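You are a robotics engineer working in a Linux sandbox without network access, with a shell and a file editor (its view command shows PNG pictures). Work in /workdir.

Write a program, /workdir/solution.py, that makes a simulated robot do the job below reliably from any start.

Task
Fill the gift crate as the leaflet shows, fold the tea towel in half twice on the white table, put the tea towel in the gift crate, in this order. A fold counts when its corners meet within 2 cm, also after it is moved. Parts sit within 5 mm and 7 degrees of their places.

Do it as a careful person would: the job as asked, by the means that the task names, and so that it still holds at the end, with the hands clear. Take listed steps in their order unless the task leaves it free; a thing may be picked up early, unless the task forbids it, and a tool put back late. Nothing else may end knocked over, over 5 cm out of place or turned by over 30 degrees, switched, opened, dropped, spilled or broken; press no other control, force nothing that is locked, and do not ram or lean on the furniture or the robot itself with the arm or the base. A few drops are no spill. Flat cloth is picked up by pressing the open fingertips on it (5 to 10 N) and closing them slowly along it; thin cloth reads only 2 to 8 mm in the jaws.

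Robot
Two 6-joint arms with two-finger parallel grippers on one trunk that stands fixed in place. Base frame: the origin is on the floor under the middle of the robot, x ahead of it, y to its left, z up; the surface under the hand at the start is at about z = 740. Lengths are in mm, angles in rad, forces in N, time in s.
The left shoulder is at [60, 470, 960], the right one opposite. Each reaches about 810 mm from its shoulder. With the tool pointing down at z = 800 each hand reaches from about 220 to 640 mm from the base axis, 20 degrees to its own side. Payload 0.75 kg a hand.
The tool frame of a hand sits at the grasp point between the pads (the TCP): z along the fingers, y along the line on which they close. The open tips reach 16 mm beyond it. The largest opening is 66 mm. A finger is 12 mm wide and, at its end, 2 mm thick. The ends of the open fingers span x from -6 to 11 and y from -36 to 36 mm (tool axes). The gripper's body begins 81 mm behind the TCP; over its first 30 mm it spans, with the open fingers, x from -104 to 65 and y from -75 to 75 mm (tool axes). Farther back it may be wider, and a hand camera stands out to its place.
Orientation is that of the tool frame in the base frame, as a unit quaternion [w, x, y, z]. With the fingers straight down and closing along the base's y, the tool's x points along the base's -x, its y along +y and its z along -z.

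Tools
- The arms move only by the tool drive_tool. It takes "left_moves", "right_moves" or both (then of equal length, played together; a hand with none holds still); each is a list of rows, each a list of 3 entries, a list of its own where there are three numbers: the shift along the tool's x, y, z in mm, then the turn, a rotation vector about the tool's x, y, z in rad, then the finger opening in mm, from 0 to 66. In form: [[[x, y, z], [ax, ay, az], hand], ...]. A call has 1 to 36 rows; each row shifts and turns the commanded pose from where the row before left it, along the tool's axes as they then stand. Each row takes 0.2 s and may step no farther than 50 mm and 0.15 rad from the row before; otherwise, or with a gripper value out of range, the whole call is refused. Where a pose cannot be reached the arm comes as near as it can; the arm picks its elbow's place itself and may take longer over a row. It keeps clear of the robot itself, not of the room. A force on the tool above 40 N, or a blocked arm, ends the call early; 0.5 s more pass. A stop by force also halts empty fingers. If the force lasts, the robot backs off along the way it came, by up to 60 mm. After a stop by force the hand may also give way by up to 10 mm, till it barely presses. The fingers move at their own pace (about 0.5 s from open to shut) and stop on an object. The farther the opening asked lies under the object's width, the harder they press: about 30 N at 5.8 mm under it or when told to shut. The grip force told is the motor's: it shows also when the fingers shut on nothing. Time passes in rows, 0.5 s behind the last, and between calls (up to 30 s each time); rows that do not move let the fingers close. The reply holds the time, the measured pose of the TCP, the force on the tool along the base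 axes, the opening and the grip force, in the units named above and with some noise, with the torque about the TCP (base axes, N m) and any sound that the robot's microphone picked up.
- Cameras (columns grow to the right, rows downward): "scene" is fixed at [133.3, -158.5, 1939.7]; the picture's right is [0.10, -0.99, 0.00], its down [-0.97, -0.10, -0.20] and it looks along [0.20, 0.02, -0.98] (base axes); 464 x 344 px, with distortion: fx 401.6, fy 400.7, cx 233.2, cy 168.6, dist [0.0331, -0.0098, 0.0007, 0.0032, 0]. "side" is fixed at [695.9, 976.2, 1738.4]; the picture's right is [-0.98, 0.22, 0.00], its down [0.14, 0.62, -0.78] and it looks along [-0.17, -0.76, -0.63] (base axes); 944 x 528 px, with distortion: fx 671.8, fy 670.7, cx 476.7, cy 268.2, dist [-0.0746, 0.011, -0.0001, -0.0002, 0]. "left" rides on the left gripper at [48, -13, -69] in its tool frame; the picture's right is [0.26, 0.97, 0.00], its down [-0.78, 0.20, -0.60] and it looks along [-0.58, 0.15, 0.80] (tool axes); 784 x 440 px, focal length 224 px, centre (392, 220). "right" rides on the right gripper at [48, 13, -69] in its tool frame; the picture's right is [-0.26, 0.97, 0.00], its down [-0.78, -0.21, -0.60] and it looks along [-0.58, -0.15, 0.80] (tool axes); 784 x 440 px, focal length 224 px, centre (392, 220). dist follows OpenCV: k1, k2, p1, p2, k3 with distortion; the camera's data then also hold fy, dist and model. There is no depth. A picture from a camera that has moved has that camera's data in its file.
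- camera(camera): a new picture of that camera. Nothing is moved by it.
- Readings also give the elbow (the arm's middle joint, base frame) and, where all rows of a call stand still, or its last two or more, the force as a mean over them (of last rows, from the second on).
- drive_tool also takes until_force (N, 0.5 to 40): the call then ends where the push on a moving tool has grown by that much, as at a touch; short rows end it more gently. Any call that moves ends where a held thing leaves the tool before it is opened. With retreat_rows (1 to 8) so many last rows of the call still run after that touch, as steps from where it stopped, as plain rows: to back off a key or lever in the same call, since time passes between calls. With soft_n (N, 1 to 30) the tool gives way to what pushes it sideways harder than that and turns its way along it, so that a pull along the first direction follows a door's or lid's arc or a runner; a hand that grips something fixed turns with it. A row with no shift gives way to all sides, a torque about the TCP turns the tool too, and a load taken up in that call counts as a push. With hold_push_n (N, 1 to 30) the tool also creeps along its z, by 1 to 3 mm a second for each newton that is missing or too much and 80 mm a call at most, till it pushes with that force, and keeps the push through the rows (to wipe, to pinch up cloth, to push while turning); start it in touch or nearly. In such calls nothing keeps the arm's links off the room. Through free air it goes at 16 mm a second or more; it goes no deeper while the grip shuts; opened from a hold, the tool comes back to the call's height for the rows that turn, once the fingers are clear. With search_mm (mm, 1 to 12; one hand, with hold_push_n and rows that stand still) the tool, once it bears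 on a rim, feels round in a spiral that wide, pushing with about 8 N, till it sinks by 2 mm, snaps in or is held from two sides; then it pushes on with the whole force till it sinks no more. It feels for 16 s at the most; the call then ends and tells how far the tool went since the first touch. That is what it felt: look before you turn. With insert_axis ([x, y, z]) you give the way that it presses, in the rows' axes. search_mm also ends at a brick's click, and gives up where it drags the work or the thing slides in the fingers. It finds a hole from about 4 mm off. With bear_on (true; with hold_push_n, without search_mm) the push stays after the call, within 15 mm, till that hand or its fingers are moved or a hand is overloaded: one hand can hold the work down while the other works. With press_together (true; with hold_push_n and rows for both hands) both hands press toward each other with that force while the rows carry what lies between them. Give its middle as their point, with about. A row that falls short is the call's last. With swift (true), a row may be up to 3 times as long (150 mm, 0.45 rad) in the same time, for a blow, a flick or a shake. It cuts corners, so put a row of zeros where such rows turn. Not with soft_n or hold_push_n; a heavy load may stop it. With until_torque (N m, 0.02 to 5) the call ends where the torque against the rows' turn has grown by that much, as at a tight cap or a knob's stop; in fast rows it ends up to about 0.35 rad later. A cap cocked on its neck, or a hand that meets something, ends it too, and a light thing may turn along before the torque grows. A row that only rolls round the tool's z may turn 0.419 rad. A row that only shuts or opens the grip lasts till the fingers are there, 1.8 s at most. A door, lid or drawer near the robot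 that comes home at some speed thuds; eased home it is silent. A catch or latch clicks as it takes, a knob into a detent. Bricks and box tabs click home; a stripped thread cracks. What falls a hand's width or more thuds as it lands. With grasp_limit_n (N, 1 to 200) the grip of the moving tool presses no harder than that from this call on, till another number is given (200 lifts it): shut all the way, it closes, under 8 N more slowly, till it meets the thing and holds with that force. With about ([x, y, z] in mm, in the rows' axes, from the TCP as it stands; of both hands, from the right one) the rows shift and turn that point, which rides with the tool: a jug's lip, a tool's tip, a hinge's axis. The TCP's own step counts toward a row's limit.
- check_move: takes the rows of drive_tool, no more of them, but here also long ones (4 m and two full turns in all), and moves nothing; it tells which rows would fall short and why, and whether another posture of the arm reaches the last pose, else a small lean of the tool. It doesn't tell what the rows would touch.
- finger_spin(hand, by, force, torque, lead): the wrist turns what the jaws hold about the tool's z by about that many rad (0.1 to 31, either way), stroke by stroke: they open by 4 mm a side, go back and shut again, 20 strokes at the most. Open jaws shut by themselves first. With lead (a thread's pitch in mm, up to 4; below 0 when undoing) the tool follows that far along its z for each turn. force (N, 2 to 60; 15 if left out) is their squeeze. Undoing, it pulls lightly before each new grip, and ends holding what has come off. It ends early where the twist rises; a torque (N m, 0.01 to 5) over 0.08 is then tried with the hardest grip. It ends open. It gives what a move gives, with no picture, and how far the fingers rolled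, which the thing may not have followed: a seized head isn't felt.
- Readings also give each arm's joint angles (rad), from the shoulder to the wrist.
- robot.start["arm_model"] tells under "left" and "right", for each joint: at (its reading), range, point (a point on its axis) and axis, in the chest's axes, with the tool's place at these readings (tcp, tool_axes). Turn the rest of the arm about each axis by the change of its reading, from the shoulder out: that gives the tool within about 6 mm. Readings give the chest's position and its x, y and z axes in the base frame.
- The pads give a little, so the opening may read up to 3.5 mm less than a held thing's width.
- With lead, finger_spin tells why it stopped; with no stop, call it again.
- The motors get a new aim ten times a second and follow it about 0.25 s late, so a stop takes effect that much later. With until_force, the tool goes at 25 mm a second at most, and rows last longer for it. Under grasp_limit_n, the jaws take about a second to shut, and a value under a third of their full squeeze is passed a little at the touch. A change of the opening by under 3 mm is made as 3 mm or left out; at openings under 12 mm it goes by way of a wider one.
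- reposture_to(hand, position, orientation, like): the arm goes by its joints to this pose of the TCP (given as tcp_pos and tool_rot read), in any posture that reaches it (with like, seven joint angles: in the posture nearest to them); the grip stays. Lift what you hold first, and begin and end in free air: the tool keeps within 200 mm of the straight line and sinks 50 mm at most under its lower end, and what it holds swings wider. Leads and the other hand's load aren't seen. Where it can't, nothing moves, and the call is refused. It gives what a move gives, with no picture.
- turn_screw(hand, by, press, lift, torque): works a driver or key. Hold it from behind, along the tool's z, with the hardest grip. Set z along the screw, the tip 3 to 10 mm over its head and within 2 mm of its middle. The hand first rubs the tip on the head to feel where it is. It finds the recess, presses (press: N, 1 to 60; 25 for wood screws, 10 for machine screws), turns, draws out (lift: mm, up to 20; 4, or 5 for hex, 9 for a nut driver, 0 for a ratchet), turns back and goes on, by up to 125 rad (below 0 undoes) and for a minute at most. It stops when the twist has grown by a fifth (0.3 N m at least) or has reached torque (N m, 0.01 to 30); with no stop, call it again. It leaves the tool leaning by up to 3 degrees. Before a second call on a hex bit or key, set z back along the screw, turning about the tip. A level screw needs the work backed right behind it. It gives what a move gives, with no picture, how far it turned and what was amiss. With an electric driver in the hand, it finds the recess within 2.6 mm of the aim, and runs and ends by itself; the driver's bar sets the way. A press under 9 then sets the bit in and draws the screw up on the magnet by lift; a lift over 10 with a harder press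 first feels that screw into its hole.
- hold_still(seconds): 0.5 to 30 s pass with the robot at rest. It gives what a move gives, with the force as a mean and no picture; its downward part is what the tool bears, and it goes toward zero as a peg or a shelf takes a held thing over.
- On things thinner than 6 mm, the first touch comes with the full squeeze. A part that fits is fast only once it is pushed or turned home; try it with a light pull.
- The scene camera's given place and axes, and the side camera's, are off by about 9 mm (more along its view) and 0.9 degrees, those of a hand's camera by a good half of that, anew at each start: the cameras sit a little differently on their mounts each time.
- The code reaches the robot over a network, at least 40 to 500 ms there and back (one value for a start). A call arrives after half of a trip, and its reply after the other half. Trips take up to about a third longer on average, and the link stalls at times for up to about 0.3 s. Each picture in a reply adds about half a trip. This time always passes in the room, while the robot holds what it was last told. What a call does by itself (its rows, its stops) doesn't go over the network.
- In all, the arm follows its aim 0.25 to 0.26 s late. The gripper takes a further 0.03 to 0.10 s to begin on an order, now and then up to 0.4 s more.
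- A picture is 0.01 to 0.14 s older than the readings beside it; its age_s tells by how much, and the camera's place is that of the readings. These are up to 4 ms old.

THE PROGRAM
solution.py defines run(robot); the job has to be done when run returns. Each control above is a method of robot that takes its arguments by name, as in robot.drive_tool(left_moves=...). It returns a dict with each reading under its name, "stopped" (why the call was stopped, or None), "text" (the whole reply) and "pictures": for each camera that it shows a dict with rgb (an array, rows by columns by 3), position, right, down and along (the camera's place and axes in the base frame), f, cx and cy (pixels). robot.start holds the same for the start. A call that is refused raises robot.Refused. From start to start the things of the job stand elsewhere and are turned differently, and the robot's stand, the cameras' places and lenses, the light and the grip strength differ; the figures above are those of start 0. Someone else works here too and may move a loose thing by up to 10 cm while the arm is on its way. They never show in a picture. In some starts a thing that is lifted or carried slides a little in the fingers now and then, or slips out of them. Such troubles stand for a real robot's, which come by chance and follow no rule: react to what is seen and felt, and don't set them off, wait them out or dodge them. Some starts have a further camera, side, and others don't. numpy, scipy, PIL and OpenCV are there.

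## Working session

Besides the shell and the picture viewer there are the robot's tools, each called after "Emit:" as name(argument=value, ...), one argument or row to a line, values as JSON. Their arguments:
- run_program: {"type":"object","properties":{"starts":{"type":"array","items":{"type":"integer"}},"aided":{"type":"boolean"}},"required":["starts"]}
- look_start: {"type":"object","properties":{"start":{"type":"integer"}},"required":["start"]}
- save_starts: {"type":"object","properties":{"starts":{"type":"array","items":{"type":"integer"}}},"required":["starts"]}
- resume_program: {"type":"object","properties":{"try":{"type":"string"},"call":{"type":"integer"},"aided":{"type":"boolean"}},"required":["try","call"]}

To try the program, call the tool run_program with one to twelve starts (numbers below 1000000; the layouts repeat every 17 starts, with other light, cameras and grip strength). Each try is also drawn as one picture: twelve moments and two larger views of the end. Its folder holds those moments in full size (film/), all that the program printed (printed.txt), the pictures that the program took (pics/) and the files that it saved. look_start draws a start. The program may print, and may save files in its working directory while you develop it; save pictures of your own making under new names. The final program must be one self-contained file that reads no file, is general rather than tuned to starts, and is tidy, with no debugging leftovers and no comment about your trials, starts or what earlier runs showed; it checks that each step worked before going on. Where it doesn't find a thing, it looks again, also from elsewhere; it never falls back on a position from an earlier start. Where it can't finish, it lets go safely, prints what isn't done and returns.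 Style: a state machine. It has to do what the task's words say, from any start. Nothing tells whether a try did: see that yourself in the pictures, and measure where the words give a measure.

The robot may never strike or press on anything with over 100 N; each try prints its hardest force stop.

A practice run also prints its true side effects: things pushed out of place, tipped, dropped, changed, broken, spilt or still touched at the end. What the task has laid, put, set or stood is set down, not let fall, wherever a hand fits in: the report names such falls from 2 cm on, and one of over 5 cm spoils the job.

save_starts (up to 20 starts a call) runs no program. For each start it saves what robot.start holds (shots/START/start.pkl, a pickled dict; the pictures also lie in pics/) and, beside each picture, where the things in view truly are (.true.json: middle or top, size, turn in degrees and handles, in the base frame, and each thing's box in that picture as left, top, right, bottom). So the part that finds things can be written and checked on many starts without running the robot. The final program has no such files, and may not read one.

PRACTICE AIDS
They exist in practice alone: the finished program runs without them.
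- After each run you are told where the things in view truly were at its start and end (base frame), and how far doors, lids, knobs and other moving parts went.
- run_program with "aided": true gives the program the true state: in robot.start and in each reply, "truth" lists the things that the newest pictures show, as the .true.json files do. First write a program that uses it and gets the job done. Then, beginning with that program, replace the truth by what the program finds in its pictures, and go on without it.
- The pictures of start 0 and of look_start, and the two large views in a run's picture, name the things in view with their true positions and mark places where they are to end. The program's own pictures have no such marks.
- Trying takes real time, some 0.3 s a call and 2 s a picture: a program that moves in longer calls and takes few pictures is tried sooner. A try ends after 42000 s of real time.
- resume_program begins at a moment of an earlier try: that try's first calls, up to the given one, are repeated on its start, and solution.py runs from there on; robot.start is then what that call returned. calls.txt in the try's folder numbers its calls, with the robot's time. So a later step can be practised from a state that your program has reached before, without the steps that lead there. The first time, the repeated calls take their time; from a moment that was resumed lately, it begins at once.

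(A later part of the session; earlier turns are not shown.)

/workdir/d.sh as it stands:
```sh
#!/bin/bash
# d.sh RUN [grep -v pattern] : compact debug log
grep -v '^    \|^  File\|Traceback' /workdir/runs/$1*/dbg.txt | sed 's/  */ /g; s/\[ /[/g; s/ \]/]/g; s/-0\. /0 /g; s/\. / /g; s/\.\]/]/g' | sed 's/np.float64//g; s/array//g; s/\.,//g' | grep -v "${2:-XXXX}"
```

Emit:
run_program(
  starts=[103,109,119,121,122,124,125,127,129,131,133,134],
  aided=true,
)

```text
start 103: the program ran to its end; ended at 610 s after 460 calls; force stops 0; side effects: tea towel on the floor; picture: runs/049_start103/film.png
truly, at the start (base frame, mm): gift crate middle [430.0, -234.0, 760.0], turned -93.0 degrees; crate divider middle [413.0, 341.0, 767.0], turned 147.0 degrees; rhubarb sauce jar middle [650.0, -194.0, 768.0], turned 50.0 degrees; chia jam jar middle [554.0, 75.0, 768.0], turned -130.0 degrees; maple syrup jar middle [668.0, -302.0, 768.0], turned 9.0 degrees; chutney jar middle [508.0, -42.0, 768.0], turned -11.0 degrees; jam spoon middle [599.0, 354.0, 804.0], turned -104.0 degrees; syrup dipper middle [586.0, 300.0, 800.0], turned -104.0 degrees; tea towel middle [451.0, 190.0, 760.0], its own corners [[561.0, 199.0, 741.0], [486.0, 246.0, 741.0], [322.0, 133.0, 741.0], [404.0, 228.0, 762.0]], 18% lying open; white table top [580.0, 50.0, 740.0], turned 90.0 degrees; gift crate top [400.0, -233.0, 746.0], turned 87.0 degrees; slotted block middle [413.0, 341.0, 749.0], turned -123.0 degrees; spoon holder middle [592.0, 327.0, 760.0], turned -104.0 degrees
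truly, at the end (base frame, mm): gift crate middle [428.0, -225.0, 760.0], turned -92.0 degrees; crate divider middle [496.0, -226.0, 767.0], turned -92.0 degrees; rhubarb sauce jar middle [529.0, -160.0, 774.0], turned 19.0 degrees; chia jam jar middle [528.0, -211.0, 774.0], turned -86.0 degrees; maple syrup jar middle [526.0, -269.0, 774.0], turned 37.0 degrees; chutney jar middle [523.0, -325.0, 774.0], turned -15.0 degrees; jam spoon middle [518.0, -119.0, 798.0], turned -93.0 degrees; syrup dipper middle [546.0, -121.0, 795.0], turned 101.0 degrees; tea towel middle [295.0, 674.0, 13.0], its own corners [[293.0, 538.0, 9.0], [275.0, 746.0, 1.0], [203.0, 551.0, 4.0], [284.0, 626.0, 22.0]], 22% lying open; white table top [580.0, 50.0, 740.0], turned 90.0 degrees; gift crate top [398.0, -224.0, 746.0], turned 88.0 degrees; slotted block middle [413.0, 341.0, 749.0], turned -123.0 degrees
truly, parts that move: light switch rocker turns from -7 (shut) to 7 (open) degrees: 7 at the start, 7 to 7 on the way, 7 at the end; door lever turns from 0 (shut) to 40 (open) degrees: -0 at the start, -0 to -0 on the way, -0 at the end
began 15:43:03
Stopped, because in step LIFT_TOWEL the towel is not to be seen. Not done: the towel is not folded and in the crate.
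ended 16:06:35 real 1412 cpu 32 sim 609.6

start 109: the program ran to its end; ended at 1027 s after 770 calls; force stops 0; side effects: none; picture: runs/049_start109/film.png
truly, at the start (base frame, mm): gift crate middle [444.0, -220.0, 760.0], turned -6.0 degrees; crate divider middle [461.0, 216.0, 767.0], turned -171.0 degrees; rhubarb sauce jar middle [719.0, -279.0, 768.0], turned 163.0 degrees; chia jam jar middle [432.0, -439.0, 768.0], turned 117.0 degrees; maple syrup jar middle [667.0, -420.0, 768.0], turned 120.0 degrees; chutney jar middle [631.0, -338.0, 768.0], turned -93.0 degrees; jam spoon middle [619.0, 352.0, 804.0], turned -76.0 degrees; syrup dipper middle [633.0, 298.0, 800.0], turned -76.0 degrees; tea towel middle [434.0, 32.0, 760.0], its own corners [[557.0, 34.0, 741.0], [475.0, 75.0, 741.0], [309.0, -28.0, 741.0], [418.0, 63.0, 786.0]], 19% lying open; white table top [580.0, -50.0, 740.0], turned 90.0 degrees; gift crate top [440.0, -250.0, 746.0], turned 174.0 degrees; slotted block middle [461.0, 216.0, 749.0], turned -81.0 degrees; gift crate leaflet middle [709.0, -4.0, 873.0], turned -90.0 degrees
truly, at the end (base frame, mm): gift crate middle [449.0, -220.0, 760.0], turned -6.0 degrees; crate divider middle [457.0, -153.0, 767.0], turned -6.0 degrees; rhubarb sauce jar middle [392.0, -116.0, 774.0], turned 167.0 degrees; chia jam jar middle [447.0, -119.0, 774.0], turned -3.0 degrees; maple syrup jar middle [501.0, -126.0, 774.0], turned 158.0 degrees; chutney jar middle [556.0, -132.0, 774.0], turned -69.0 degrees; jam spoon middle [351.0, -123.0, 798.0], turned 171.0 degrees; syrup dipper middle [354.0, -96.0, 795.0], turned -7.0 degrees; tea towel middle [262.0, -685.0, 752.0], its own corners [[377.0, -600.0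, 743.0], [329.0, -721.0, 755.0], [317.0, -759.0, 752.0], [355.0, -640.0, 748.0]], 26% lying open; white table top [580.0, -50.0, 740.0], turned 90.0 degrees; gift crate top [446.0, -250.0, 746.0], turned 174.0 degrees
truly, parts that move: door lever turns from 0 (shut) to 40 (open) degrees: -0 at the start, -0 to -0 on the way, -0 at the end
began 15:42:39
Stopped, because in step SECOND_FOLD the fold is not even. Not done: the towel is not folded and in the crate.
ended 16:24:43 real 2524 cpu 50 sim 1026.6

start 119: the program ran to its end; ended at 832 s after 606 calls; force stops 0; side effects: none; picture: runs/049_start119/film.png
truly, at the start (base frame, mm): gift crate middle [435.0, -477.0, 760.0], turned 89.0 degrees; crate divider middle [405.0, 265.0, 767.0], turned -156.0 degrees; rhubarb sauce jar middle [480.0, -222.0, 768.0], turned 139.0 degrees; chia jam jar middle [489.0, -75.0, 768.0], turned 174.0 degrees; maple syrup jar middle [676.0, -356.0, 768.0], turned -68.0 degrees; chutney jar middle [568.0, -186.0, 768.0], turned 53.0 degrees; jam spoon middle [516.0, 164.0, 804.0], turned -68.0 degrees; syrup dipper middle [537.0, 112.0, 800.0], turned -68.0 degrees; tea towel middle [377.0, 31.0, 761.0], its own corners [[489.0, 39.0, 741.0], [388.0, 41.0, 741.0], [265.0, -34.0, 741.0], [336.0, 56.0, 791.0]], 18% lying open; white table top [530.0, -100.0, 740.0], turned 90.0 degrees; gift crate top [465.0, -477.0, 746.0], turned -91.0 degrees; spoon holder middle [527.0, 138.0, 760.0], turned -68.0 degrees; slotted block middle [405.0, 265.0, 749.0], turned -66.0 degrees; gift crate leaflet middle [739.0, -25.0, 873.0], turned -90.0 degrees
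truly, at the end (base frame, mm): gift crate middle [433.0, -493.0, 760.0], turned 92.0 degrees; crate divider middle [366.0, -496.0, 767.0], turned 92.0 degrees; rhubarb sauce jar middle [335.0, -564.0, 774.0], turned 113.0 degrees; chia jam jar middle [334.0, -512.0, 774.0], turned -3.0 degrees; maple syrup jar middle [333.0, -457.0, 774.0], turned 139.0 degrees; chutney jar middle [332.0, -401.0, 774.0], turned -19.0 degrees; jam spoon middle [350.0, -603.0, 798.0], turned 92.0 degrees; syrup dipper middle [537.0, 113.0, 800.0], turned -68.0 degrees; tea towel middle [452.0, -93.0, 745.0], its own corners [[440.0, -207.0, 741.0], [425.0, 33.0, 748.0], [266.0, -6.0, 741.0], [333.0, -90.0, 741.0]], 49% lying open; white table top [530.0, -100.0, 740.0], turned 90.0 degrees; gift crate top [463.0, -492.0, 746.0], turned -88.0 degrees
truly, parts that move: light switch rocker turns from -7 (shut) to 7 (open) degrees: 7 at the start, 7 to 7 on the way, 7 at the end
began 15:42:40
Stopped, because in step SPREAD it does not lie flat. Not done: the towel is not folded and in the crate.
ended 16:13:15 real 1835 cpu 49 sim 832.2

start 121: the program ran to its end; ended at 820 s after 517 calls; force stops 0; side effects: none; picture: runs/049_start121/film.png
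truly, at the start (base frame, mm): gift crate middle [435.0, -332.0, 760.0], turned -92.0 degrees; crate divider middle [410.0, 299.0, 767.0], turned 166.0 degrees; rhubarb sauce jar middle [612.0, -161.0, 768.0], turned -90.0 degrees; chia jam jar middle [381.0, -137.0, 768.0], turned 86.0 degrees; maple syrup jar middle [727.0, -328.0, 768.0], turned -139.0 degrees; chutney jar middle [628.0, -305.0, 768.0], turned 34.0 degrees; jam spoon middle [595.0, 250.0, 804.0], turned -78.0 degrees; syrup dipper middle [607.0, 195.0, 800.0], turned -78.0 degrees; tea towel middle [454.0, 45.0, 759.0], its own corners [[575.0, 42.0, 741.0], [488.0, 91.0, 741.0], [310.0, -2.0, 742.0], [419.0, 27.0, 758.0]], 20% lying open; white table top [580.0, -50.0, 740.0], turned 90.0 degrees; gift crate top [405.0, -331.0, 746.0], turned 88.0 degrees; slotted block middle [410.0, 299.0, 749.0], turned -104.0 degrees
truly, at the end (base frame, mm): gift crate middle [435.0, -332.0, 760.0], turned -92.0 degrees; crate divider middle [393.0, 246.0, 743.0], turned 166.0 degrees; rhubarb sauce jar middle [534.0, -267.0, 774.0], turned -121.0 degrees; chia jam jar middle [535.0, -320.0, 774.0], turned 114.0 degrees; maple syrup jar middle [534.0, -377.0, 774.0], turned -97.0 degrees; chutney jar middle [532.0, -431.0, 774.0], turned -27.0 degrees; jam spoon middle [525.0, -227.0, 798.0], turned -92.0 degrees; syrup dipper middle [552.0, -227.0, 795.0], turned 177.0 degrees; tea towel middle [409.0, -332.0, 753.0], its own corners [[470.0, -232.0, 759.0], [465.0, -220.0, 748.0], [462.0, -230.0, 750.0], [484.0, -241.0, 747.0]], 26% lying open; white table top [580.0, -50.0, 740.0], turned 90.0 degrees; gift crate top [405.0, -331.0, 746.0], turned 88.0 degrees
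truly, parts that move: light switch rocker turns from -7 (shut) to 7 (open) degrees: 7 at the start, 7 to 7 on the way, 7 at the end
began 15:42:44
The crate is filled, and the folded towel lies in it.
ended 16:11:33 real 1729 cpu 37 sim 819.8

start 122: the program ran to its end; ended at 1016 s after 761 calls; force stops 0; side effects: none; picture: runs/049_start122/film.png
truly, at the start (base frame, mm): gift crate middle [483.0, -356.0, 760.0], turned -179.0 degrees; crate divider middle [405.0, 380.0, 767.0], turned -158.0 degrees; rhubarb sauce jar middle [506.0, -117.0, 768.0], turned 51.0 degrees; chia jam jar middle [358.0, -37.0, 768.0], turned -4.0 degrees; maple syrup jar middle [689.0, -253.0, 768.0], turned -65.0 degrees; chutney jar middle [554.0, 70.0, 768.0], turned 144.0 degrees; jam spoon middle [692.0, 427.0, 804.0], turned -64.0 degrees; syrup dipper middle [717.0, 376.0, 800.0], turned -64.0 degrees; tea towel middle [418.0, 170.0, 759.0], its own corners [[531.0, 177.0, 741.0], [452.0, 222.0, 741.0], [290.0, 107.0, 741.0], [380.0, 194.0, 776.0]], 19% lying open; gift crate top [482.0, -325.0, 746.0], turned 1.0 degrees; slotted block middle [405.0, 380.0, 749.0], turned -68.0 degrees
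truly, at the end (base frame, mm): gift crate middle [488.0, -357.0, 760.0], turned -178.0 degrees; crate divider middle [490.0, -425.0, 767.0], turned 2.0 degrees; rhubarb sauce jar middle [559.0, -455.0, 774.0], turned 97.0 degrees; chia jam jar middle [505.0, -454.0, 774.0], turned -106.0 degrees; maple syrup jar middle [447.0, -460.0, 774.0], turned -17.0 degrees; chutney jar middle [395.0, -462.0, 774.0], turned 177.0 degrees; jam spoon middle [599.0, -439.0, 798.0], turned -178.0 degrees; syrup dipper middle [288.0, -160.0, 747.0], turned 170.0 degrees; tea towel middle [486.0, -326.0, 753.0], its own corners [[397.0, -257.0, 768.0], [398.0, -239.0, 753.0], [390.0, -255.0, 750.0], [398.0, -250.0, 760.0]], 25% lying open; white table top [580.0, 50.0, 740.0], turned 90.0 degrees; gift crate top [486.0, -327.0, 746.0], turned 2.0 degrees; slotted block middle [406.0, 379.0, 749.0], turned -68.0 degrees
truly, parts that move: light switch rocker turns from -7 (shut) to 7 (open) degrees: 7 at the start, 7 to 7 on the way, 7 at the end; door lever turns from 0 (shut) to 40 (open) degrees: -0 at the start, -0 to -0 on the way, -0 at the end
began 15:42:43
The crate is filled, and the folded towel lies in it.
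ended 16:16:04 real 2001 cpu 51 sim 1016.1

start 124: the program ran to its end; ended at 789 s after 589 calls; force stops 0; side effects: none; picture: runs/049_start124/film.png
truly, at the start (base frame, mm): gift crate middle [410.0, -189.0, 760.0], turned -174.0 degrees; crate divider middle [413.0, 340.0, 767.0], turned 162.0 degrees; rhubarb sauce jar middle [644.0, -204.0, 768.0], turned -77.0 degrees; chia jam jar middle [721.0, -287.0, 768.0], turned 22.0 degrees; maple syrup jar middle [610.0, -400.0, 768.0], turned -83.0 degrees; chutney jar middle [584.0, 22.0, 768.0], turned -155.0 degrees; jam spoon middle [602.0, 280.0, 804.0], turned -116.0 degrees; syrup dipper middle [578.0, 229.0, 800.0], turned -116.0 degrees; tea towel middle [422.0, 99.0, 762.0], its own corners [[524.0, 104.0, 741.0], [450.0, 150.0, 741.0], [302.0, 38.0, 741.0], [391.0, 142.0, 779.0]], 17% lying open; white table top [530.0, 0.0, 740.0], turned 90.0 degrees; gift crate top [407.0, -159.0, 746.0], turned 6.0 degrees; slotted block middle [413.0, 340.0, 749.0], turned -108.0 degrees; spoon holder middle [590.0, 255.0, 760.0], turned -116.0 degrees; gift crate leaflet middle [739.0, 75.0, 873.0], turned -90.0 degrees
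truly, at the end (base frame, mm): gift crate middle [394.0, -190.0, 760.0], turned -177.0 degrees; crate divider middle [397.0, -258.0, 767.0], turned 3.0 degrees; rhubarb sauce jar middle [468.0, -285.0, 774.0], turned -30.0 degrees; chia jam jar middle [413.0, -287.0, 774.0], turned -50.0 degrees; maple syrup jar middle [359.0, -291.0, 774.0], turned -139.0 degrees; chutney jar middle [303.0, -292.0, 774.0], turned 102.0 degrees; jam spoon middle [506.0, -270.0, 798.0], turned -179.0 degrees; syrup dipper middle [578.0, 230.0, 800.0], turned -116.0 degrees; tea towel middle [400.0, -162.0, 754.0], its own corners [[319.0, -89.0, 752.0], [324.0, -86.0, 752.0], [315.0, -75.0, 750.0], [317.0, -85.0, 766.0]], 23% lying open; white table top [530.0, 0.0, 740.0], turned 90.0 degrees; gift crate top [392.0, -159.0, 746.0], turned 3.0 degrees; slotted block middle [413.0, 340.0, 749.0], turned -109.0 degrees
truly, parts that move: light switch rocker turns from -7 (shut) to 7 (open) degrees: 7 at the start, 7 to 7 on the way, 7 at the end
began 15:43:10
The crate is filled, and the folded towel lies in it.
ended 16:15:08 real 1917 cpu 46 sim 789.5

start 125: the program ran to its end; ended at 984 s after 792 calls; force stops 3, the hardest at 45 N; side effects: gift divider on the floor; picture: runs/049_start125/film.png
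truly, at the start (base frame, mm): gift crate middle [618.0, -385.0, 760.0], turned -56.0 degrees; crate divider middle [406.0, 348.0, 767.0], turned 161.0 degrees; rhubarb sauce jar middle [390.0, -142.0, 768.0], turned -9.0 degrees; chia jam jar middle [606.0, 75.0, 768.0], turned -43.0 degrees; maple syrup jar middle [626.0, -142.0, 768.0], turned -131.0 degrees; chutney jar middle [513.0, -124.0, 768.0], turned 68.0 degrees; jam spoon middle [646.0, 442.0, 804.0], turned -105.0 degrees; syrup dipper middle [632.0, 388.0, 800.0], turned -105.0 degrees; tea towel middle [456.0, 157.0, 759.0], its own corners [[571.0, 124.0, 741.0], [517.0, 190.0, 741.0], [313.0, 144.0, 741.0], [440.0, 207.0, 782.0]], 19% lying open; white table top [580.0, 50.0, 740.0], turned 90.0 degrees; gift crate top [592.0, -402.0, 746.0], turned 124.0 degrees; slotted block middle [406.0, 348.0, 749.0], turned -109.0 degrees; gift crate leaflet middle [786.0, 121.0, 873.0], turned -90.0 degrees; spoon holder middle [639.0, 415.0, 760.0], turned -105.0 degrees
truly, at the end (base frame, mm): gift crate middle [619.0, -384.0, 760.0], turned -56.0 degrees; crate divider middle [236.0, 617.0, 3.0], turned 39.0 degrees; rhubarb sauce jar middle [659.0, -274.0, 774.0], turned 23.0 degrees; chia jam jar middle [689.0, -317.0, 774.0], turned -25.0 degrees; maple syrup jar middle [720.0, -363.0, 774.0], turned 144.0 degrees; chutney jar middle [753.0, -409.0, 774.0], turned 57.0 degrees; jam spoon middle [327.0, -27.0, 744.0], turned -118.0 degrees; syrup dipper middle [651.0, -229.0, 795.0], turned -70.0 degrees; tea towel middle [611.0, -399.0, 754.0], its own corners [[607.0, -275.0, 751.0], [600.0, -305.0, 751.0], [614.0, -277.0, 747.0], [580.0, -285.0, 769.0]], 25% lying open; white table top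 [580.0, 50.0, 740.0], turned 90.0 degrees; gift crate top [594.0, -401.0, 746.0], turned 124.0 degrees; slotted block middle [406.0, 348.0, 749.0], turned -108.0 degrees
truly, parts that move: door lever turns from 0 (shut) to 40 (open) degrees: -0 at the start, -0 to -0 on the way, -0 at the end; light switch rocker turns from -7 (shut) to 7 (open) degrees: 7 at the start, 7 to 7 on the way, 7 at the end
began 15:42:44
The crate is filled, and the folded towel lies in it.
ended 16:18:33 real 2149 cpu 46 sim 984.1

start 127: the program ran to its end; ended at 738 s after 510 calls; force stops 0; side effects: gift spoon on the floor; tea towel on the floor; picture: runs/049_start127/film.png
truly, at the start (base frame, mm): gift crate middle [439.0, -323.0, 760.0], turned -102.0 degrees; crate divider middle [429.0, 268.0, 767.0], turned -168.0 degrees; rhubarb sauce jar middle [585.0, -68.0, 768.0], turned -98.0 degrees; chia jam jar middle [735.0, -274.0, 768.0], turned -9.0 degrees; maple syrup jar middle [658.0, -400.0, 768.0], turned -178.0 degrees; chutney jar middle [446.0, -74.0, 768.0], turned 105.0 degrees; jam spoon middle [613.0, 380.0, 804.0], turned -100.0 degrees; syrup dipper middle [603.0, 325.0, 800.0], turned -100.0 degrees; tea towel middle [423.0, 112.0, 761.0], its own corners [[527.0, 140.0, 741.0], [464.0, 181.0, 741.0], [304.0, 34.0, 741.0], [395.0, 124.0, 776.0]], 19% lying open; white table top [530.0, 0.0, 740.0], turned 90.0 degrees; gift crate top [410.0, -317.0, 746.0], turned 78.0 degrees; slotted block middle [429.0, 268.0, 749.0], turned -78.0 degrees; gift crate leaflet middle [734.0, 36.0, 873.0], turned -90.0 degrees
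truly, at the end (base frame, mm): gift crate middle [438.0, -323.0, 760.0], turned -101.0 degrees; crate divider middle [504.0, -337.0, 767.0], turned 78.0 degrees; rhubarb sauce jar middle [545.0, -273.0, 774.0], turned -139.0 degrees; chia jam jar middle [538.0, -329.0, 774.0], turned 100.0 degrees; maple syrup jar middle [527.0, -384.0, 774.0], turned -143.0 degrees; chutney jar middle [517.0, -440.0, 774.0], turned 5.0 degrees; jam spoon middle [306.0, 468.0, 4.0], turned 20.0 degrees; syrup dipper middle [570.0, -240.0, 795.0], turned 103.0 degrees; tea towel middle [268.0, 726.0, 15.0], its own corners [[203.0, 776.0, 21.0], [149.0, 639.0, 6.0], [132.0, 725.0, 1.0], [202.0, 760.0, 1.0]], 22% lying open; white table top [530.0, 0.0, 740.0], turned 90.0 degrees; gift crate top [408.0, -317.0, 746.0], turned 79.0 degrees
truly, parts that move: door lever turns from 0 (shut) to 40 (open) degrees: -0 at the start, -0 to -0 on the way, -0 at the end; light switch rocker turns from -7 (shut) to 7 (open) degrees: 7 at the start, 7 to 7 on the way, 7 at the end
began 15:43:10
Stopped, because in step LIFT_TOWEL the towel is not to be seen. Not done: the towel is not folded and in the crate.
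ended 16:08:54 real 1545 cpu 50 sim 738.1

start 129: the program ran to its end; ended at 796 s after 509 calls; force stops 0; side effects: none; picture: runs/049_start129/film.png
truly, at the start (base frame, mm): gift crate middle [416.0, -375.0, 760.0], turned 85.0 degrees; crate divider middle [442.0, 295.0, 767.0], turned -146.0 degrees; rhubarb sauce jar middle [467.0, -155.0, 768.0], turned -81.0 degrees; chia jam jar middle [671.0, -229.0, 768.0], turned 155.0 degrees; maple syrup jar middle [675.0, -331.0, 768.0], turned 62.0 degrees; chutney jar middle [493.0, -22.0, 768.0], turned -121.0 degrees; jam spoon middle [612.0, 395.0, 804.0], turned -112.0 degrees; syrup dipper middle [591.0, 343.0, 800.0], turned -112.0 degrees; tea towel middle [434.0, 98.0, 760.0], its own corners [[554.0, 112.0, 741.0], [461.0, 144.0, 741.0], [309.0, 22.0, 741.0], [399.0, 148.0, 776.0]], 20% lying open; white table top [530.0, 0.0, 740.0], turned 90.0 degrees; gift crate top [446.0, -378.0, 746.0], turned -95.0 degrees; slotted block middle [442.0, 295.0, 749.0], turned -56.0 degrees
truly, at the end (base frame, mm): gift crate middle [416.0, -371.0, 760.0], turned 85.0 degrees; crate divider middle [348.0, -364.0, 767.0], turned -95.0 degrees; rhubarb sauce jar middle [311.0, -430.0, 774.0], turned -146.0 degrees; chia jam jar middle [315.0, -374.0, 774.0], turned 120.0 degrees; maple syrup jar middle [321.0, -320.0, 774.0], turned 12.0 degrees; chutney jar middle [326.0, -266.0, 774.0], turned 159.0 degrees; jam spoon middle [321.0, -470.0, 798.0], turned 84.0 degrees; syrup dipper middle [449.0, -192.0, 747.0], turned -26.0 degrees; tea towel middle [462.0, -373.0, 751.0], its own corners [[531.0, -280.0, 758.0], [533.0, -267.0, 749.0], [532.0, -270.0, 751.0], [536.0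, -289.0, 765.0]], 26% lying open; white table top [530.0, 0.0, 740.0], turned 90.0 degrees; gift crate top [446.0, -373.0, 746.0], turned -95.0 degrees
truly, parts that move: door lever turns from 0 (shut) to 40 (open) degrees: -0 at the start, -0 to -0 on the way, -0 at the end; light switch rocker turns from -7 (shut) to 7 (open) degrees: 7 at the start, 7 to 7 on the way, 7 at the end
began 15:42:44
The crate is filled, and the folded towel lies in it.
ended 16:14:59 real 1935 cpu 43 sim 795.5

start 131: the program ran to its end; ended at 761 s after 588 calls; force stops 0; side effects: none; picture: runs/049_start131/film.png
truly, at the start (base frame, mm): gift crate middle [420.0, -261.0, 760.0], turned 86.0 degrees; crate divider middle [370.0, 301.0, 767.0], turned 155.0 degrees; rhubarb sauce jar middle [669.0, -303.0, 768.0], turned -103.0 degrees; chia jam jar middle [493.0, -14.0, 768.0], turned 96.0 degrees; maple syrup jar middle [608.0, -375.0, 768.0], turned -175.0 degrees; chutney jar middle [667.0, -202.0, 768.0], turned -43.0 degrees; jam spoon middle [547.0, 313.0, 804.0], turned -110.0 degrees; syrup dipper middle [528.0, 260.0, 800.0], turned -110.0 degrees; tea towel middle [434.0, 88.0, 760.0], its own corners [[555.0, 75.0, 741.0], [473.0, 128.0, 741.0], [287.0, 64.0, 741.0], [419.0, 140.0, 773.0]], 19% lying open; white table top [530.0, 0.0, 740.0], turned 90.0 degrees; gift crate top [450.0, -263.0, 746.0], turned -94.0 degrees; slotted block middle [370.0, 301.0, 749.0], turned -115.0 degrees; spoon holder middle [538.0, 286.0, 760.0], turned -110.0 degrees
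truly, at the end (base frame, mm): gift crate middle [424.0, -255.0, 760.0], turned 86.0 degrees; crate divider middle [356.0, -250.0, 767.0], turned -94.0 degrees; rhubarb sauce jar middle [318.0, -312.0, 774.0], turned -140.0 degrees; chia jam jar middle [324.0, -258.0, 774.0], turned 15.0 degrees; maple syrup jar middle [333.0, -204.0, 774.0], turned -48.0 degrees; chutney jar middle [339.0, -146.0, 774.0], turned -94.0 degrees; jam spoon middle [329.0, -356.0, 798.0], turned 84.0 degrees; syrup dipper middle [574.0, -117.0, 747.0], turned -154.0 degrees; tea towel middle [453.0, -247.0, 751.0], its own corners [[505.0, -146.0, 765.0], [535.0, -155.0, 748.0], [529.0, -153.0, 749.0], [513.0, -164.0, 772.0]], 26% lying open; white table top [530.0, 0.0, 740.0], turned 90.0 degrees; gift crate top [454.0, -257.0, 746.0], turned -94.0 degrees
truly, parts that move: light switch rocker turns from -7 (shut) to 7 (open) degrees: 7 at the start, 7 to 7 on the way, 7 at the end
began 15:43:11
The crate is filled, and the folded towel lies in it.
ended 16:14:46 real 1895 cpu 48 sim 760.6

start 133: the program ran to its end; ended at 584 s after 394 calls; force stops 0; side effects: none; picture: runs/049_start133/film.png
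truly, at the start (base frame, mm): gift crate middle [438.0, -345.0, 760.0], turned -91.0 degrees; crate divider middle [473.0, 301.0, 767.0], turned -146.0 degrees; rhubarb sauce jar middle [656.0, -224.0, 768.0], turned -133.0 degrees; chia jam jar middle [421.0, -142.0, 768.0], turned -42.0 degrees; maple syrup jar middle [650.0, -388.0, 768.0], turned 104.0 degrees; chutney jar middle [541.0, -85.0, 768.0], turned -63.0 degrees; jam spoon middle [626.0, 259.0, 804.0], turned -87.0 degrees; syrup dipper middle [629.0, 203.0, 800.0], turned -87.0 degrees; tea towel middle [447.0, 62.0, 762.0], its own corners [[550.0, 89.0, 741.0], [457.0, 101.0, 741.0], [351.0, -19.0, 741.0], [388.0, 101.0, 753.0]], 18% lying open; white table top [580.0, -50.0, 740.0], turned 90.0 degrees; gift crate top [408.0, -344.0, 746.0], turned 89.0 degrees; slotted block middle [473.0, 301.0, 749.0], turned -56.0 degrees; spoon holder middle [627.0, 231.0, 760.0], turned -87.0 degrees; gift crate leaflet middle [786.0, 64.0, 873.0], turned -93.0 degrees
truly, at the end (base frame, mm): gift crate middle [439.0, -340.0, 760.0], turned -91.0 degrees; crate divider middle [507.0, -340.0, 767.0], turned 89.0 degrees; rhubarb sauce jar middle [539.0, -273.0, 774.0], turned -148.0 degrees; chia jam jar middle [541.0, -328.0, 774.0], turned -12.0 degrees; maple syrup jar middle [539.0, -381.0, 774.0], turned 134.0 degrees; chutney jar middle [538.0, -436.0, 774.0], turned -64.0 degrees; jam spoon middle [527.0, -232.0, 798.0], turned -91.0 degrees; syrup dipper middle [553.0, -233.0, 795.0], turned 165.0 degrees; tea towel middle [536.0, 4.0, 756.0], its own corners [[483.0, 135.0, 742.0], [538.0, -80.0, 780.0], [572.0, -8.0, 741.0], [409.0, -27.0, 779.0]], 24% lying open; white table top [580.0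, -50.0, 740.0], turned 90.0 degrees; gift crate top [409.0, -340.0, 746.0], turned 89.0 degrees
truly, parts that move: light switch rocker turns from -7 (shut) to 7 (open) degrees: 7 at the start, 7 to 7 on the way, 7 at the end
began 15:43:11
Stopped, because in step TAKE_END a corner is not to be seen. Not done: the towel is not folded and in the crate.
ended 16:07:16 real 1446 cpu 29 sim 583.5

start 134: the program ran to its end; ended at 715 s after 492 calls; force stops 0; side effects: none; picture: runs/049_start134/film.png
truly, at the start (base frame, mm): gift crate middle [460.0, -175.0, 760.0], turned 10.0 degrees; crate divider middle [419.0, 278.0, 767.0], turned -169.0 degrees; rhubarb sauce jar middle [474.0, -396.0, 768.0], turned 84.0 degrees; chia jam jar middle [583.0, 73.0, 768.0], turned 22.0 degrees; maple syrup jar middle [675.0, -241.0, 768.0], turned 95.0 degrees; chutney jar middle [740.0, -330.0, 768.0], turned 178.0 degrees; jam spoon middle [625.0, 389.0, 804.0], turned -74.0 degrees; syrup dipper middle [640.0, 335.0, 800.0], turned -74.0 degrees; tea towel middle [382.0, 110.0, 760.0], its own corners [[491.0, 130.0, 741.0], [413.0, 170.0, 741.0], [249.0, 55.0, 743.0], [339.0, 148.0, 767.0]], 20% lying open; white table top [530.0, 0.0, 740.0], turned 90.0 degrees; gift crate top [465.0, -205.0, 746.0], turned -170.0 degrees
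truly, at the end (base frame, mm): gift crate middle [469.0, -173.0, 760.0], turned 9.0 degrees; crate divider middle [458.0, -106.0, 767.0], turned 9.0 degrees; rhubarb sauce jar middle [388.0, -83.0, 774.0], turned 172.0 degrees; chia jam jar middle [440.0, -76.0, 774.0], turned 107.0 degrees; maple syrup jar middle [494.0, -68.0, 774.0], turned 31.0 degrees; chutney jar middle [548.0, -59.0, 774.0], turned -157.0 degrees; jam spoon middle [352.0, -111.0, 778.0], turned 88.0 degrees; syrup dipper middle [343.0, -78.0, 795.0], turned -92.0 degrees; tea towel middle [487.0, -216.0, 755.0], its own corners [[389.0, -172.0, 757.0], [380.0, -156.0, 747.0], [381.0, -159.0, 753.0], [391.0, -161.0, 759.0]], 23% lying open; white table top [530.0, 0.0, 740.0], turned 90.0 degrees; gift crate top [473.0, -203.0, 746.0], turned -171.0 degrees
truly, parts that move: door lever turns from 0 (shut) to 40 (open) degrees: -0 at the start, -0 to -0 on the way, -0 at the end
began 15:43:06
The crate is filled, and the folded towel lies in it.
ended 16:12:09 real 1743 cpu 33 sim 714.7
```

```bash
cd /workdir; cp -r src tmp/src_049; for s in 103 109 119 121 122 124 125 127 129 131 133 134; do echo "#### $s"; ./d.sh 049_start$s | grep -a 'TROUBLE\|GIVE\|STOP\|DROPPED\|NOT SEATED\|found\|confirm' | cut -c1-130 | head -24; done
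```

```text
#### 103
[226 269s] TROUBLE PICK it is not where it was
[242 285s] confirm [0.89 0.88] [601.92 370.41 793] [-0.01 -0.03 1]
[242 285s] found dipper [-4.3 3.7 -0.5 0 0 2]
[410 548s] STOP stopped in row 3 (left hand): the held thing left the tool; the commanded pose is now the measured one
[434 579s] TROUBLE SECOND_FOLD the towel is not to be seen
[445 589s] TROUBLE LIFT_TOWEL the towel is not to be seen
[448 589s] GIVE UP in step LIFT_TOWEL the towel is not to be seen
#### 109
[80 108s] STOP stopped in row 6 (right hand): the held thing left the tool; the commanded pose is now the measured one
[80 108s] TROUBLE PLACE stopped in row 6 (right hand): the held thing left the tool; the commanded pose is now the measured one
[96 124s] confirm [0.7 0.62] [748.75 -290.89 763.46] [0.99 -0.1 -0.1]
[96 124s] found red jar [-1.3 2.1 -0.2 0 90 90]
[102 130s] STOP right hand out of reach, approached as far as the arm can: row 4 (row 4: joint 2 at its end (1 is at the shoulder)
[105 132s] TROUBLE PICK the fingers missed it
[121 148s] confirm [0.73 0.62] [747.68 -275.41 764.86] [0.99 -0.08 -0.1]
[121 148s] found red jar [-2.3 2.6 0.8 0 90 90]
[169 209s] STOP stopped in row 9 (right hand): the held thing left the tool; the commanded pose is now the measured one
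[169 209s] TROUBLE PLACE stopped in row 9 (right hand): the held thing left the tool; the commanded pose is now the measured one
[185 224s] confirm [0.76 0.68] [457.31 -423.42 760.44] [-0.1 -0.99 -0.02]
[185 224s] found purple jar [-2.7 0.6 -0.2 0 90 90]
[244 290s] TROUBLE PICK it is not where it was
[260 304s] confirm [0.93 0.95] [696.06 -381.8 769.32] [0.02 0.01 1]
[260 304s] found green jar [-4.6 1 0.5 0 0 0]
[518 665s] TROUBLE SECOND_FOLD the fold is not even
[651 851s] STOP stopped in row 3 (left hand): the held thing left the tool; the commanded pose is now the measured one
[682 899s] STOP stopped in row 3 (left hand): the held thing left the tool; the commanded pose is now the measured one
[722 968s] STOP stopped in row 3 (left hand): the held thing left the tool; the commanded pose is now the measured one
[755 1008s] TROUBLE SECOND_FOLD the fold is not even
[758 1008s] GIVE UP in step SECOND_FOLD the fold is not even
#### 119
[67 89s] TROUBLE PLACE one end has missed its slot
[92 129s] TROUBLE PLACE one end has missed its slot
[118 170s] TROUBLE PLACE one end has missed its slot
[144 211s] TROUBLE PLACE one end has missed its slot
[170 252s] TROUBLE PLACE one end has missed its slot
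[255 366s] TROUBLE PICK it is not where it was
[271 381s] confirm [0.89 0.89] [646.86 -285.61 767.99] [0.03 0.01 1]
[271 381s] found yellow jar [1 2.1 0.5 0 0 0]
[369 502s] TROUBLE PICK it is not where it was
[385 520s] confirm [0.87 0.86] [527.47 141.4 793.63] [0 0 1]
[385 520s] found dipper [1.4 2.6 0.5 0 0 0]
[387 524s] TROUBLE PICK it is not where it was
[403 540s] confirm [0.89 0.85] [527.89 141.06 793.18] [0 0 1]
[403 540s] found dipper [1.7 2.2 0.5 0 0 0]
[405 544s] TROUBLE PICK it is not where it was
[421 561s] confirm [0.87 0.86] [527.67 141.24 793.66] [0 0 1]
[421 561s] found dipper [1.4 2.4 0.5 0 0 0]
[423 565s] TROUBLE PICK it is not where it was
[439 582s] confirm [0.88 0.86] [527.7 141.29 793.39] [0 0 1]
[439 582s] found dipper [1.4 2.5 0.5 0 0 0]
[441 586s] TROUBLE PICK it is not where it was
[457 603s] confirm [0.89 0.86] [527.84 141.39 793.25] [0 0 1]
[457 603s] found dipper [1.6 2.6 0.5 0 0 0]
[459 607s] TROUBLE PICK it is not where it was
#### 121
[39 60s] DROPPED
[40 63s] TROUBLE HAND_OVER it is not in the fingers
[58 90s] confirm [0.47 0.52] [758.28 -528.37 738.44] [0 1 -0.01]
[58 90s] found divider [377.3 -755.4 -18 15 90 0]
[60 92s] TROUBLE PICK it is not where it was
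[76 112s] confirm [0.45 0.37] [814.37 -639.7 759.83] [-0.02 0.02 1]
[83 123s] confirm [0.47 0.49] [758.59 -528.43 738.27] [0 1 -0.02]
[83 123s] found divider [377.6 -755.4 -18 15 90 0]
[91 134s] TROUBLE PICK the fingers missed it
[107 153s] confirm [0.55 0.54] [863.61 -632.47 739.14] [1 -0.02 -0.06]
[107 153s] found divider [482.6 -859.5 -18 -76 90 0]
[107 153s] TROUBLE PICK no hand can take it
[123 174s] confirm [0.57 0.55] [863.05 -632.34 739.04] [0.99 -0.06 -0.1]
[123 174s] found divider [482.1 -859.3 -18 -78.7 90 0]
[123 174s] TROUBLE PICK no hand can take it
[139 196s] confirm [0.56 0.56] [861.66 -632.06 740.13] [0.99 -0.09 -0.11]
[139 196s] found divider [480.7 -859.1 -18 -80.1 90 0]
[139 196s] TROUBLE PICK no hand can take it
[142 196s] GIVE UP in step PICK no hand can take it
[446 709s] STOP stopped in row 3 (left hand): the held thing left the tool; the commanded pose is now the measured one
#### 122
[76 106s] TROUBLE PICK it is not where it was
[92 123s] confirm [0.7 0.78] [476.96 -173.88 767.26] [0 -0.01 1]
[92 123s] found red jar [1.9 -1.7 0.5 0 0 0]
[182 229s] NOT SEATED
[190 240s] STOP stopped in row 4 (right hand): the held thing left the tool; the commanded pose is now the measured one
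[190 240s] TROUBLE PICK stopped in row 4 (right hand): the held thing left the tool; the commanded pose is now the measured one
[206 256s] confirm [0.48 0.38] [461.95 -468.27 768.23] [-0.99 0.1 0.06]
[206 256s] found yellow jar [15 -8.3 -5.2 0 90 0]
[206 256s] TROUBLE PICK no hand can take it
[222 272s] confirm [0.52 0.46] [463.99 -466.89 770.14] [-1 0.04 0.03]
[222 272s] found yellow jar [17 -6.9 -5.2 0 90 0]
[222 272s] TROUBLE PICK no hand can take it
[267 327s] confirm [0.29 0.35] [457.46 -474.3 770.72] [-0.1 1 0.01]
[270 330s] TROUBLE FIND_PART it is nowhere to be seen
[286 346s] confirm [0.59 0.35] [464.92 -465.37 771.77] [-0.99 -0.07 0.08]
[286 346s] found yellow jar [17.9 -5.4 -5.2 0 90 0]
[286 346s] TROUBLE PICK no hand can take it
[302 362s] confirm [0.48 0] [466.16 -481.85 763.79] [-0.75 0.66 0.04]
[334 403s] TROUBLE FIND_PART it is nowhere to be seen
[337 403s] GIVE UP in step FIND_PART it is nowhere to be seen
[391 476s] STOP stopped in row 5 (right hand): the held thing left the tool; the commanded pose is now the measured one
[391 476s] TROUBLE PLACE stopped in row 5 (right hand): the held thing left the tool; the commanded pose is now the measured one
[407 494s] confirm [0.93 0.91] [510.24 -158.48 743.29] [0.72 -0.7 0.02]
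[407 494s] found spoon [2.2 -1.5 -0.4 -0.1 90 90]
#### 124
[64 85s] TROUBLE PLACE one end has missed its slot
[89 125s] TROUBLE PLACE one end has missed its slot
[277 352s] TROUBLE PICK it is not where it was
[293 367s] confirm [0.92 0.9] [593.93 254.26 793.67] [0 0 1]
[293 367s] found dipper [3.7 -0.8 0.5 0 0 0]
[295 372s] TROUBLE PICK it is not where it was
[311 387s] confirm [0.92 0.88] [593.83 254.11 793.58] [0 0 1]
[311 387s] found dipper [3.6 -1 0.5 0 0 0]
[313 392s] TROUBLE PICK it is not where it was
[329 407s] confirm [0.92 0.89] [593.86 254.24 793.77] [0 0 1]
[329 407s] found dipper [3.7 -0.9 0.5 0 0 0]
[331 412s] TROUBLE PICK it is not where it was
[347 427s] confirm [0.91 0.9] [593.86 254.17 793.85] [0 0 1]
[347 427s] found dipper [3.6 -0.9 0.5 0 0 0]
[349 432s] TROUBLE PICK it is not where it was
[365 447s] confirm [0.93 0.9] [593.73 254.22 793.58] [0 0 1]
[365 447s] found dipper [3.5 -0.9 0.5 0 0 0]
[367 451s] TROUBLE PICK it is not where it was
[370 451s] GIVE UP in step PICK it is not where it was
[391 492s] STOP stopped in row 2 (left hand): the held thing left the tool; the commanded pose is now the measured one
[445 582s] STOP stopped in row 2 (left hand): the held thing left the tool; the commanded pose is now the measured one
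[506 686s] STOP stopped in row 3 (left hand): the held thing left the tool; the commanded pose is now the measured one
[548 738s] STOP stopped in row 4 (right hand): the held thing left the tool; the commanded pose is now the measured one
#### 125
[68 90s] TROUBLE PLACE one end has missed its slot
[78 102s] STOP stopped in row 7 (right hand): the held thing left the tool; the commanded pose is now the measured one
[78 102s] TROUBLE PLACE stopped in row 7 (right hand): the held thing left the tool; the commanded pose is now the measured one
[94 116s] confirm [0.64 0.53] [416.01 -612.15 746.99] [0.8 0.59 0]
[94 116s] found divider [-3 3.9 0 0.5 90 90]
[102 123s] STOP stopped in row 1 (right hand): the force on the tool passed its limit at 45 N (the readings are from after the sto
[102 123s] TROUBLE PICK stopped in row 1 (right hand): the force on the tool passed its limit at 45 N (the readings are from after
[118 137s] confirm [0.61 0.76] [422.31 -623.44 740.44] [-0.81 -0.59 0.09]
[118 137s] found divider [2.3 -2.4 0 0 90 90]
[126 144s] STOP stopped in row 1 (right hand): the force on the tool passed its limit at 40 N (the readings are from after the sto
[126 144s] TROUBLE PICK stopped in row 1 (right hand): the force on the tool passed its limit at 40 N (the readings are from after
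[130 145s] STOP stopped in row 1 (right hand): the held thing left the tool; the commanded pose is now the measured one
[130 145s] TROUBLE RESCUE_PART stopped in row 1 (right hand): the held thing left the tool; the commanded pose is now the measured
[146 159s] confirm [0.6 0.76] [423.27 -623.95 740.29] [0.81 0.59 -0.08]
[146 159s] found divider [1.3 -1.9 0 0 90 90]
[171 193s] STOP stopped in row 1 (left hand): the force on the tool passed its limit at 40 N (the readings are from after the stop
[171 193s] TROUBLE PICK stopped in row 1 (left hand): the force on the tool passed its limit at 40 N (the readings are from after 
[174 193s] GIVE UP in step PICK stopped in row 1 (left hand): the force on the tool passed its limit at 40 N (the readings are fro
[180 203s] TROUBLE PICK it is not where it was
[196 218s] confirm [0.66 0.68] [446.1 -86.89 768.2] [-0.01 0 1]
[196 218s] found red jar [-1.7 1.1 0.5 0 0 0]
[296 332s] NOT SEATED
[329 365s] STOP stopped in row 4 (right hand): the held thing left the tool; the commanded pose is now the measured one
[329 365s] TROUBLE PICK stopped in row 4 (right hand): the held thing left the tool; the commanded pose is now the measured one
#### 127
[186 250s] DROPPED
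[187 253s] TROUBLE HAND_OVER it is not in the fingers
[203 275s] confirm [0.36 0.26] [335.19 55.19 751.06] [-0.99 -0.13 -0.03]
[210 285s] confirm [0.59 0.61] [611.74 349.25 795.96] [0 -0.01 1]
[210 285s] found spoon [78.8 121.2 59.9 -75.2 0 90]
[215 294s] TROUBLE PICK it is not where it was
[231 312s] confirm [0.6 0.58] [611.44 349.45 795.8] [0 -0.01 1]
[231 312s] found spoon [78.6 121.4 59.9 -75.4 0 90]
[236 321s] TROUBLE PICK it is not where it was
[252 339s] confirm [0.62 0.59] [611.55 349.42 795.64] [0 -0.01 1]
[252 339s] found spoon [78.7 121.4 59.9 -75.4 0 90]
[257 349s] TROUBLE PICK it is not where it was
[273 367s] confirm [0.6 0.61] [611.34 349.44 796.07] [0 -0.01 1]
[273 367s] found spoon [78.4 121.3 59.9 -75.3 0 90]
[278 376s] TROUBLE PICK it is not where it was
[294 394s] confirm [0.59 0.62] [611.48 349.57 795.48] [0 -0.01 1]
[294 394s] found spoon [78.4 121.5 59.9 -75.2 0 90]
[299 404s] TROUBLE PICK it is not where it was
[302 404s] GIVE UP in step PICK it is not where it was
[365 500s] STOP stopped in row 2 (left hand): the held thing left the tool; the commanded pose is now the measured one
[422 602s] STOP stopped in row 2 (right hand): the held thing left the tool; the commanded pose is now the measured one
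[486 709s] TROUBLE SECOND_FOLD the towel is not to be seen
[495 718s] TROUBLE LIFT_TOWEL the towel is not to be seen
[498 718s] GIVE UP in step LIFT_TOWEL the towel is not to be seen
#### 129
[239 350s] TROUBLE PICK it is not where it was
[255 370s] confirm [0.59 0.62] [598.26 369.31 790.66] [-0.02 0.03 1]
[255 370s] found dipper [222.8 276.4 44.5 0 0 97]
[257 375s] TROUBLE PICK it is not where it was
[273 395s] confirm [0.58 0.64] [598.22 368.69 790.9] [-0.02 0.02 1]
[273 395s] found dipper [222.9 276.4 45.5 0 0 97]
[275 400s] TROUBLE PICK it is not where it was
[291 420s] confirm [0.61 0.62] [598.55 368.64 790.63] [-0.01 0.02 1]
[291 420s] found dipper [224 277.4 45.5 0 0 97]
[293 425s] TROUBLE PICK it is not where it was
[309 446s] confirm [0.6 0.61] [598.99 369.19 790.04] [-0.01 0.04 1]
[309 446s] found dipper [223.9 277.3 45.5 0 0 97]
[311 451s] TROUBLE PICK it is not where it was
[327 471s] confirm [0.62 0.65] [598.3 368.23 790.63] [-0.02 0.01 1]
[327 471s] found dipper [224.1 277.5 45.5 0 0 97]
[329 476s] TROUBLE PICK it is not where it was
[332 476s] GIVE UP in step PICK it is not where it was
[398 612s] STOP stopped in row 2 (left hand): the held thing left the tool; the commanded pose is now the measured one
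#### 131
[99 124s] NOT SEATED
[191 221s] NOT SEATED
[296 347s] TROUBLE PICK it is not where it was
[312 363s] confirm [0.56 0.53] [537.85 288.66 793.14] [0 0.01 1]
[312 363s] found dipper [162.2 214.9 47.5 0 0 94]
[314 368s] TROUBLE PICK it is not where it was
[330 384s] confirm [0.52 0.52] [537.34 288.17 792.55] [-0.01 0 1]
[330 384s] found dipper [162.5 215.9 47.5 0 0 94]
[332 388s] TROUBLE PICK it is not where it was
[348 404s] confirm [0.52 0.59] [537.15 288.3 792.32] [-0.01 0 1]
[348 404s] found dipper [162.5 214.9 47.5 0 0 94]
[350 409s] TROUBLE PICK it is not where it was
[366 425s] confirm [0.54 0.59] [538.14 288.81 793.02] [0.01 0.01 1]
[366 425s] found dipper [162.2 215.1 47.5 0 0 94]
[368 430s] TROUBLE PICK it is not where it was
[384 446s] confirm [0.53 0.55] [537.45 288.7 792.56] [-0.01 0 1]
[384 446s] found dipper [162.5 215.1 47.5 0 0 94]
[386 450s] TROUBLE PICK it is not where it was
[389 450s] GIVE UP in step PICK it is not where it was
[464 585s] STOP stopped in row 2 (right hand): the held thing left the tool; the commanded pose is now the measured one
[524 681s] STOP stopped in row 10 (left hand): the held thing left the tool; the commanded pose is now the measured one
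[546 709s] STOP stopped in row 13 (right hand): the held thing left the tool; the commanded pose is now the measured one
#### 133
[298 416s] STOP stopped in row 18 (right hand): the held thing left the tool; the commanded pose is now the measured one
[298 416s] TROUBLE TAKE_EDGE it has left the fingers
[390 579s] TROUBLE TAKE_END a corner is not to be seen
[393 579s] GIVE UP in step TAKE_END a corner is not to be seen
#### 134
[368 519s] STOP stopped in row 2 (left hand): the held thing left the tool; the commanded pose is now the measured one
[409 594s] STOP stopped in row 3 (left hand): the held thing left the tool; the commanded pose is now the measured one
[451 652s] STOP stopped in row 4 (right hand): the held thing left the tool; the commanded pose is now the measured one
```

```bash
cd /workdir; for s in 119 124 103 129 131; do echo "#### $s"; ./d.sh 049_start$s ' off \|route' | grep -a -A7 -m1 'pick dipper' | cut -c1-150; done; for s in 109 121 133 134 122 125; do ./d.sh 049_start$s | grep -a -A4 -m1 'pick dipper' | grep -a 'pick\|sight' | cut -c1-120; done
```

```text
#### 119
[367 497s] pick dipper left [6 0 53]/90/w7
[369 502s] sight dipper 59 0.24 [1.3 5 2.4 0.3 0 0.2] err [4.2 4.5 2.9 0 0.3 0]
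[369 502s] TROUBLE PICK it is not where it was
[372 502s] == RESCUE_PART
[378 511s] follow [-0.9 0.6 1.2 -0.2 0.9 -0.3]
[378 511s] == FIND_PART
[380 514s] search left 0.88 [529.15 140.42 738.28]
[385 520s] confirm [0.87 0.86] [527.47 141.4 793.63] [0 0 1]
#### 124
[275 346s] pick dipper left [6 0 53]/90/w7
[277 352s] sight dipper 58 0.25 [-0.1 9.5 -5.7 0.4 0.5 -0.1] err [2.1 7.9 -5.2 0 0.7 0]
[277 352s] TROUBLE PICK it is not where it was
[280 352s] == RESCUE_PART
[286 360s] follow [-0.8 -2.1 1.3 -2.1 -1.3 -0.2]
[286 360s] == FIND_PART
[288 362s] search left 0.91 [592.99 253.76 740.9]
[293 367s] confirm [0.92 0.9] [593.93 254.26 793.67] [0 0 1]
#### 103
[224 265s] pick dipper left [6 0 53]/90/w7
[226 269s] sight dipper 59 0.1 [-5.6 8.7 0.1 -0.3 -0.3 -0] err [-10.9 12.3 0.6 0 0.4 0]
[226 269s] TROUBLE PICK it is not where it was
[229 269s] == RESCUE_PART
[235 278s] follow [-0.7 5.2 9 1.3 -0.7 0.6]
[235 278s] == FIND_PART
[237 280s] search left 0.86 [602.25 372.88 739.86]
[242 285s] confirm [0.89 0.88] [601.92 370.41 793] [-0.01 -0.03 1]
#### 129
[237 344s] pick dipper left [6 0 53]/90/w7
[239 350s] sight dipper 59 0.17 [-9 7.5 -1.8 0.2 0.1 -0.1] err [212 282 42.7 0 0.3 98]
[239 350s] TROUBLE PICK it is not where it was
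[242 350s] == RESCUE_PART
[248 361s] follow [-3.5 3.5 7.9 1.1 0.6 -0.3]
[248 361s] == FIND_PART
[250 363s] search left 0.59 [598.18 367.16 739.17]
[255 370s] confirm [0.59 0.62] [598.26 369.31 790.66] [-0.02 0.03 1]
#### 131
[294 342s] pick dipper left [6 0 53]/90/w7
[296 347s] sight dipper 61 0.15 [13.5 -3.4 -1.2 0 0.1 0] err [166.3 198.8 44.3 0 0.1 97]
[296 347s] TROUBLE PICK it is not where it was
[299 347s] == RESCUE_PART
[305 355s] follow [-0.3 0.2 -0.7 0.3 0.1 -0]
[305 355s] == FIND_PART
[307 358s] search left 0.69 [537.4 288.14 739.61]
[312 363s] confirm [0.56 0.53] [537.85 288.66 793.14] [0 0.01 1]
[326 378s] pick dipper left [6 0 53]/90/w7
[328 382s] sight dipper 58 0.45 [-0.8 -1 1.4 -0.6 1.9 -0] err [-5.4 -0.6 1.9 0 2 0]
[330 383s] sight dipper 69 0.47 [0.5 0 0.8 0.7 -0.6 0] err [-4.9 -0.7 2.7 0 1.4 0]
[299 424s] pick dipper left [6 0 53]/90/w7
[301 429s] sight dipper 62 0.55 [-0.3 -1.9 -0.6 0.2 0.1 -0] err [-5.3 -3.6 -0.1 0 0.2 0]
[304 432s] sight dipper 69 0.48 [3.1 0.4 -0.2 -0.5 0.2 0.1] err [-2.2 -3.3 -0.4 0 0.5 0]
[212 282s] pick dipper left [6 0 53]/90/w7
[214 287s] sight dipper 59 0.47 [1.4 -2.3 -0.2 -0.3 0 -0] err [-0.5 0.4 0.3 0 0.3 0]
[217 289s] sight dipper 71 0.51 [-0.7 -0.8 -0.9 -0.2 0 -0.2] err [-1.2 -0.5 -0.6 0 0.5 0]
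[243 319s] pick dipper left [6 0 53]/90/w7
[245 324s] sight dipper 59 0.53 [4.5 3.5 -1.8 -0.4 0.1 -0] err [-1.2 5.3 -1.3 0 0.4 0]
[248 326s] sight dipper 70 0.56 [-0.7 -0.5 0.2 -0.2 0.1 0.3] err [-1.9 4.8 -1.1 0 0.6 0]
[473 574s] pick dipper left [0 -7 41]/55/w7
[475 578s] sight dipper 45 0.67 [8 -1.4 -1.3 -0.3 0.4 -0] err [7.5 -1.6 -0.8 0 0.5 0]
[477 582s] sight dipper 48 0.66 [-6 -0.2 1.7 0 -0.6 -0.3] err [1.5 -1.9 1 0 0.3 0]
[534 595s] pick dipper left [6 0 53]/90/w7
[536 599s] sight dipper 59 0.1 [10.6 2.8 0.2 -0.5 -0.4 0] err [96.8 -53.8 53.7 0 0.6 85]
```

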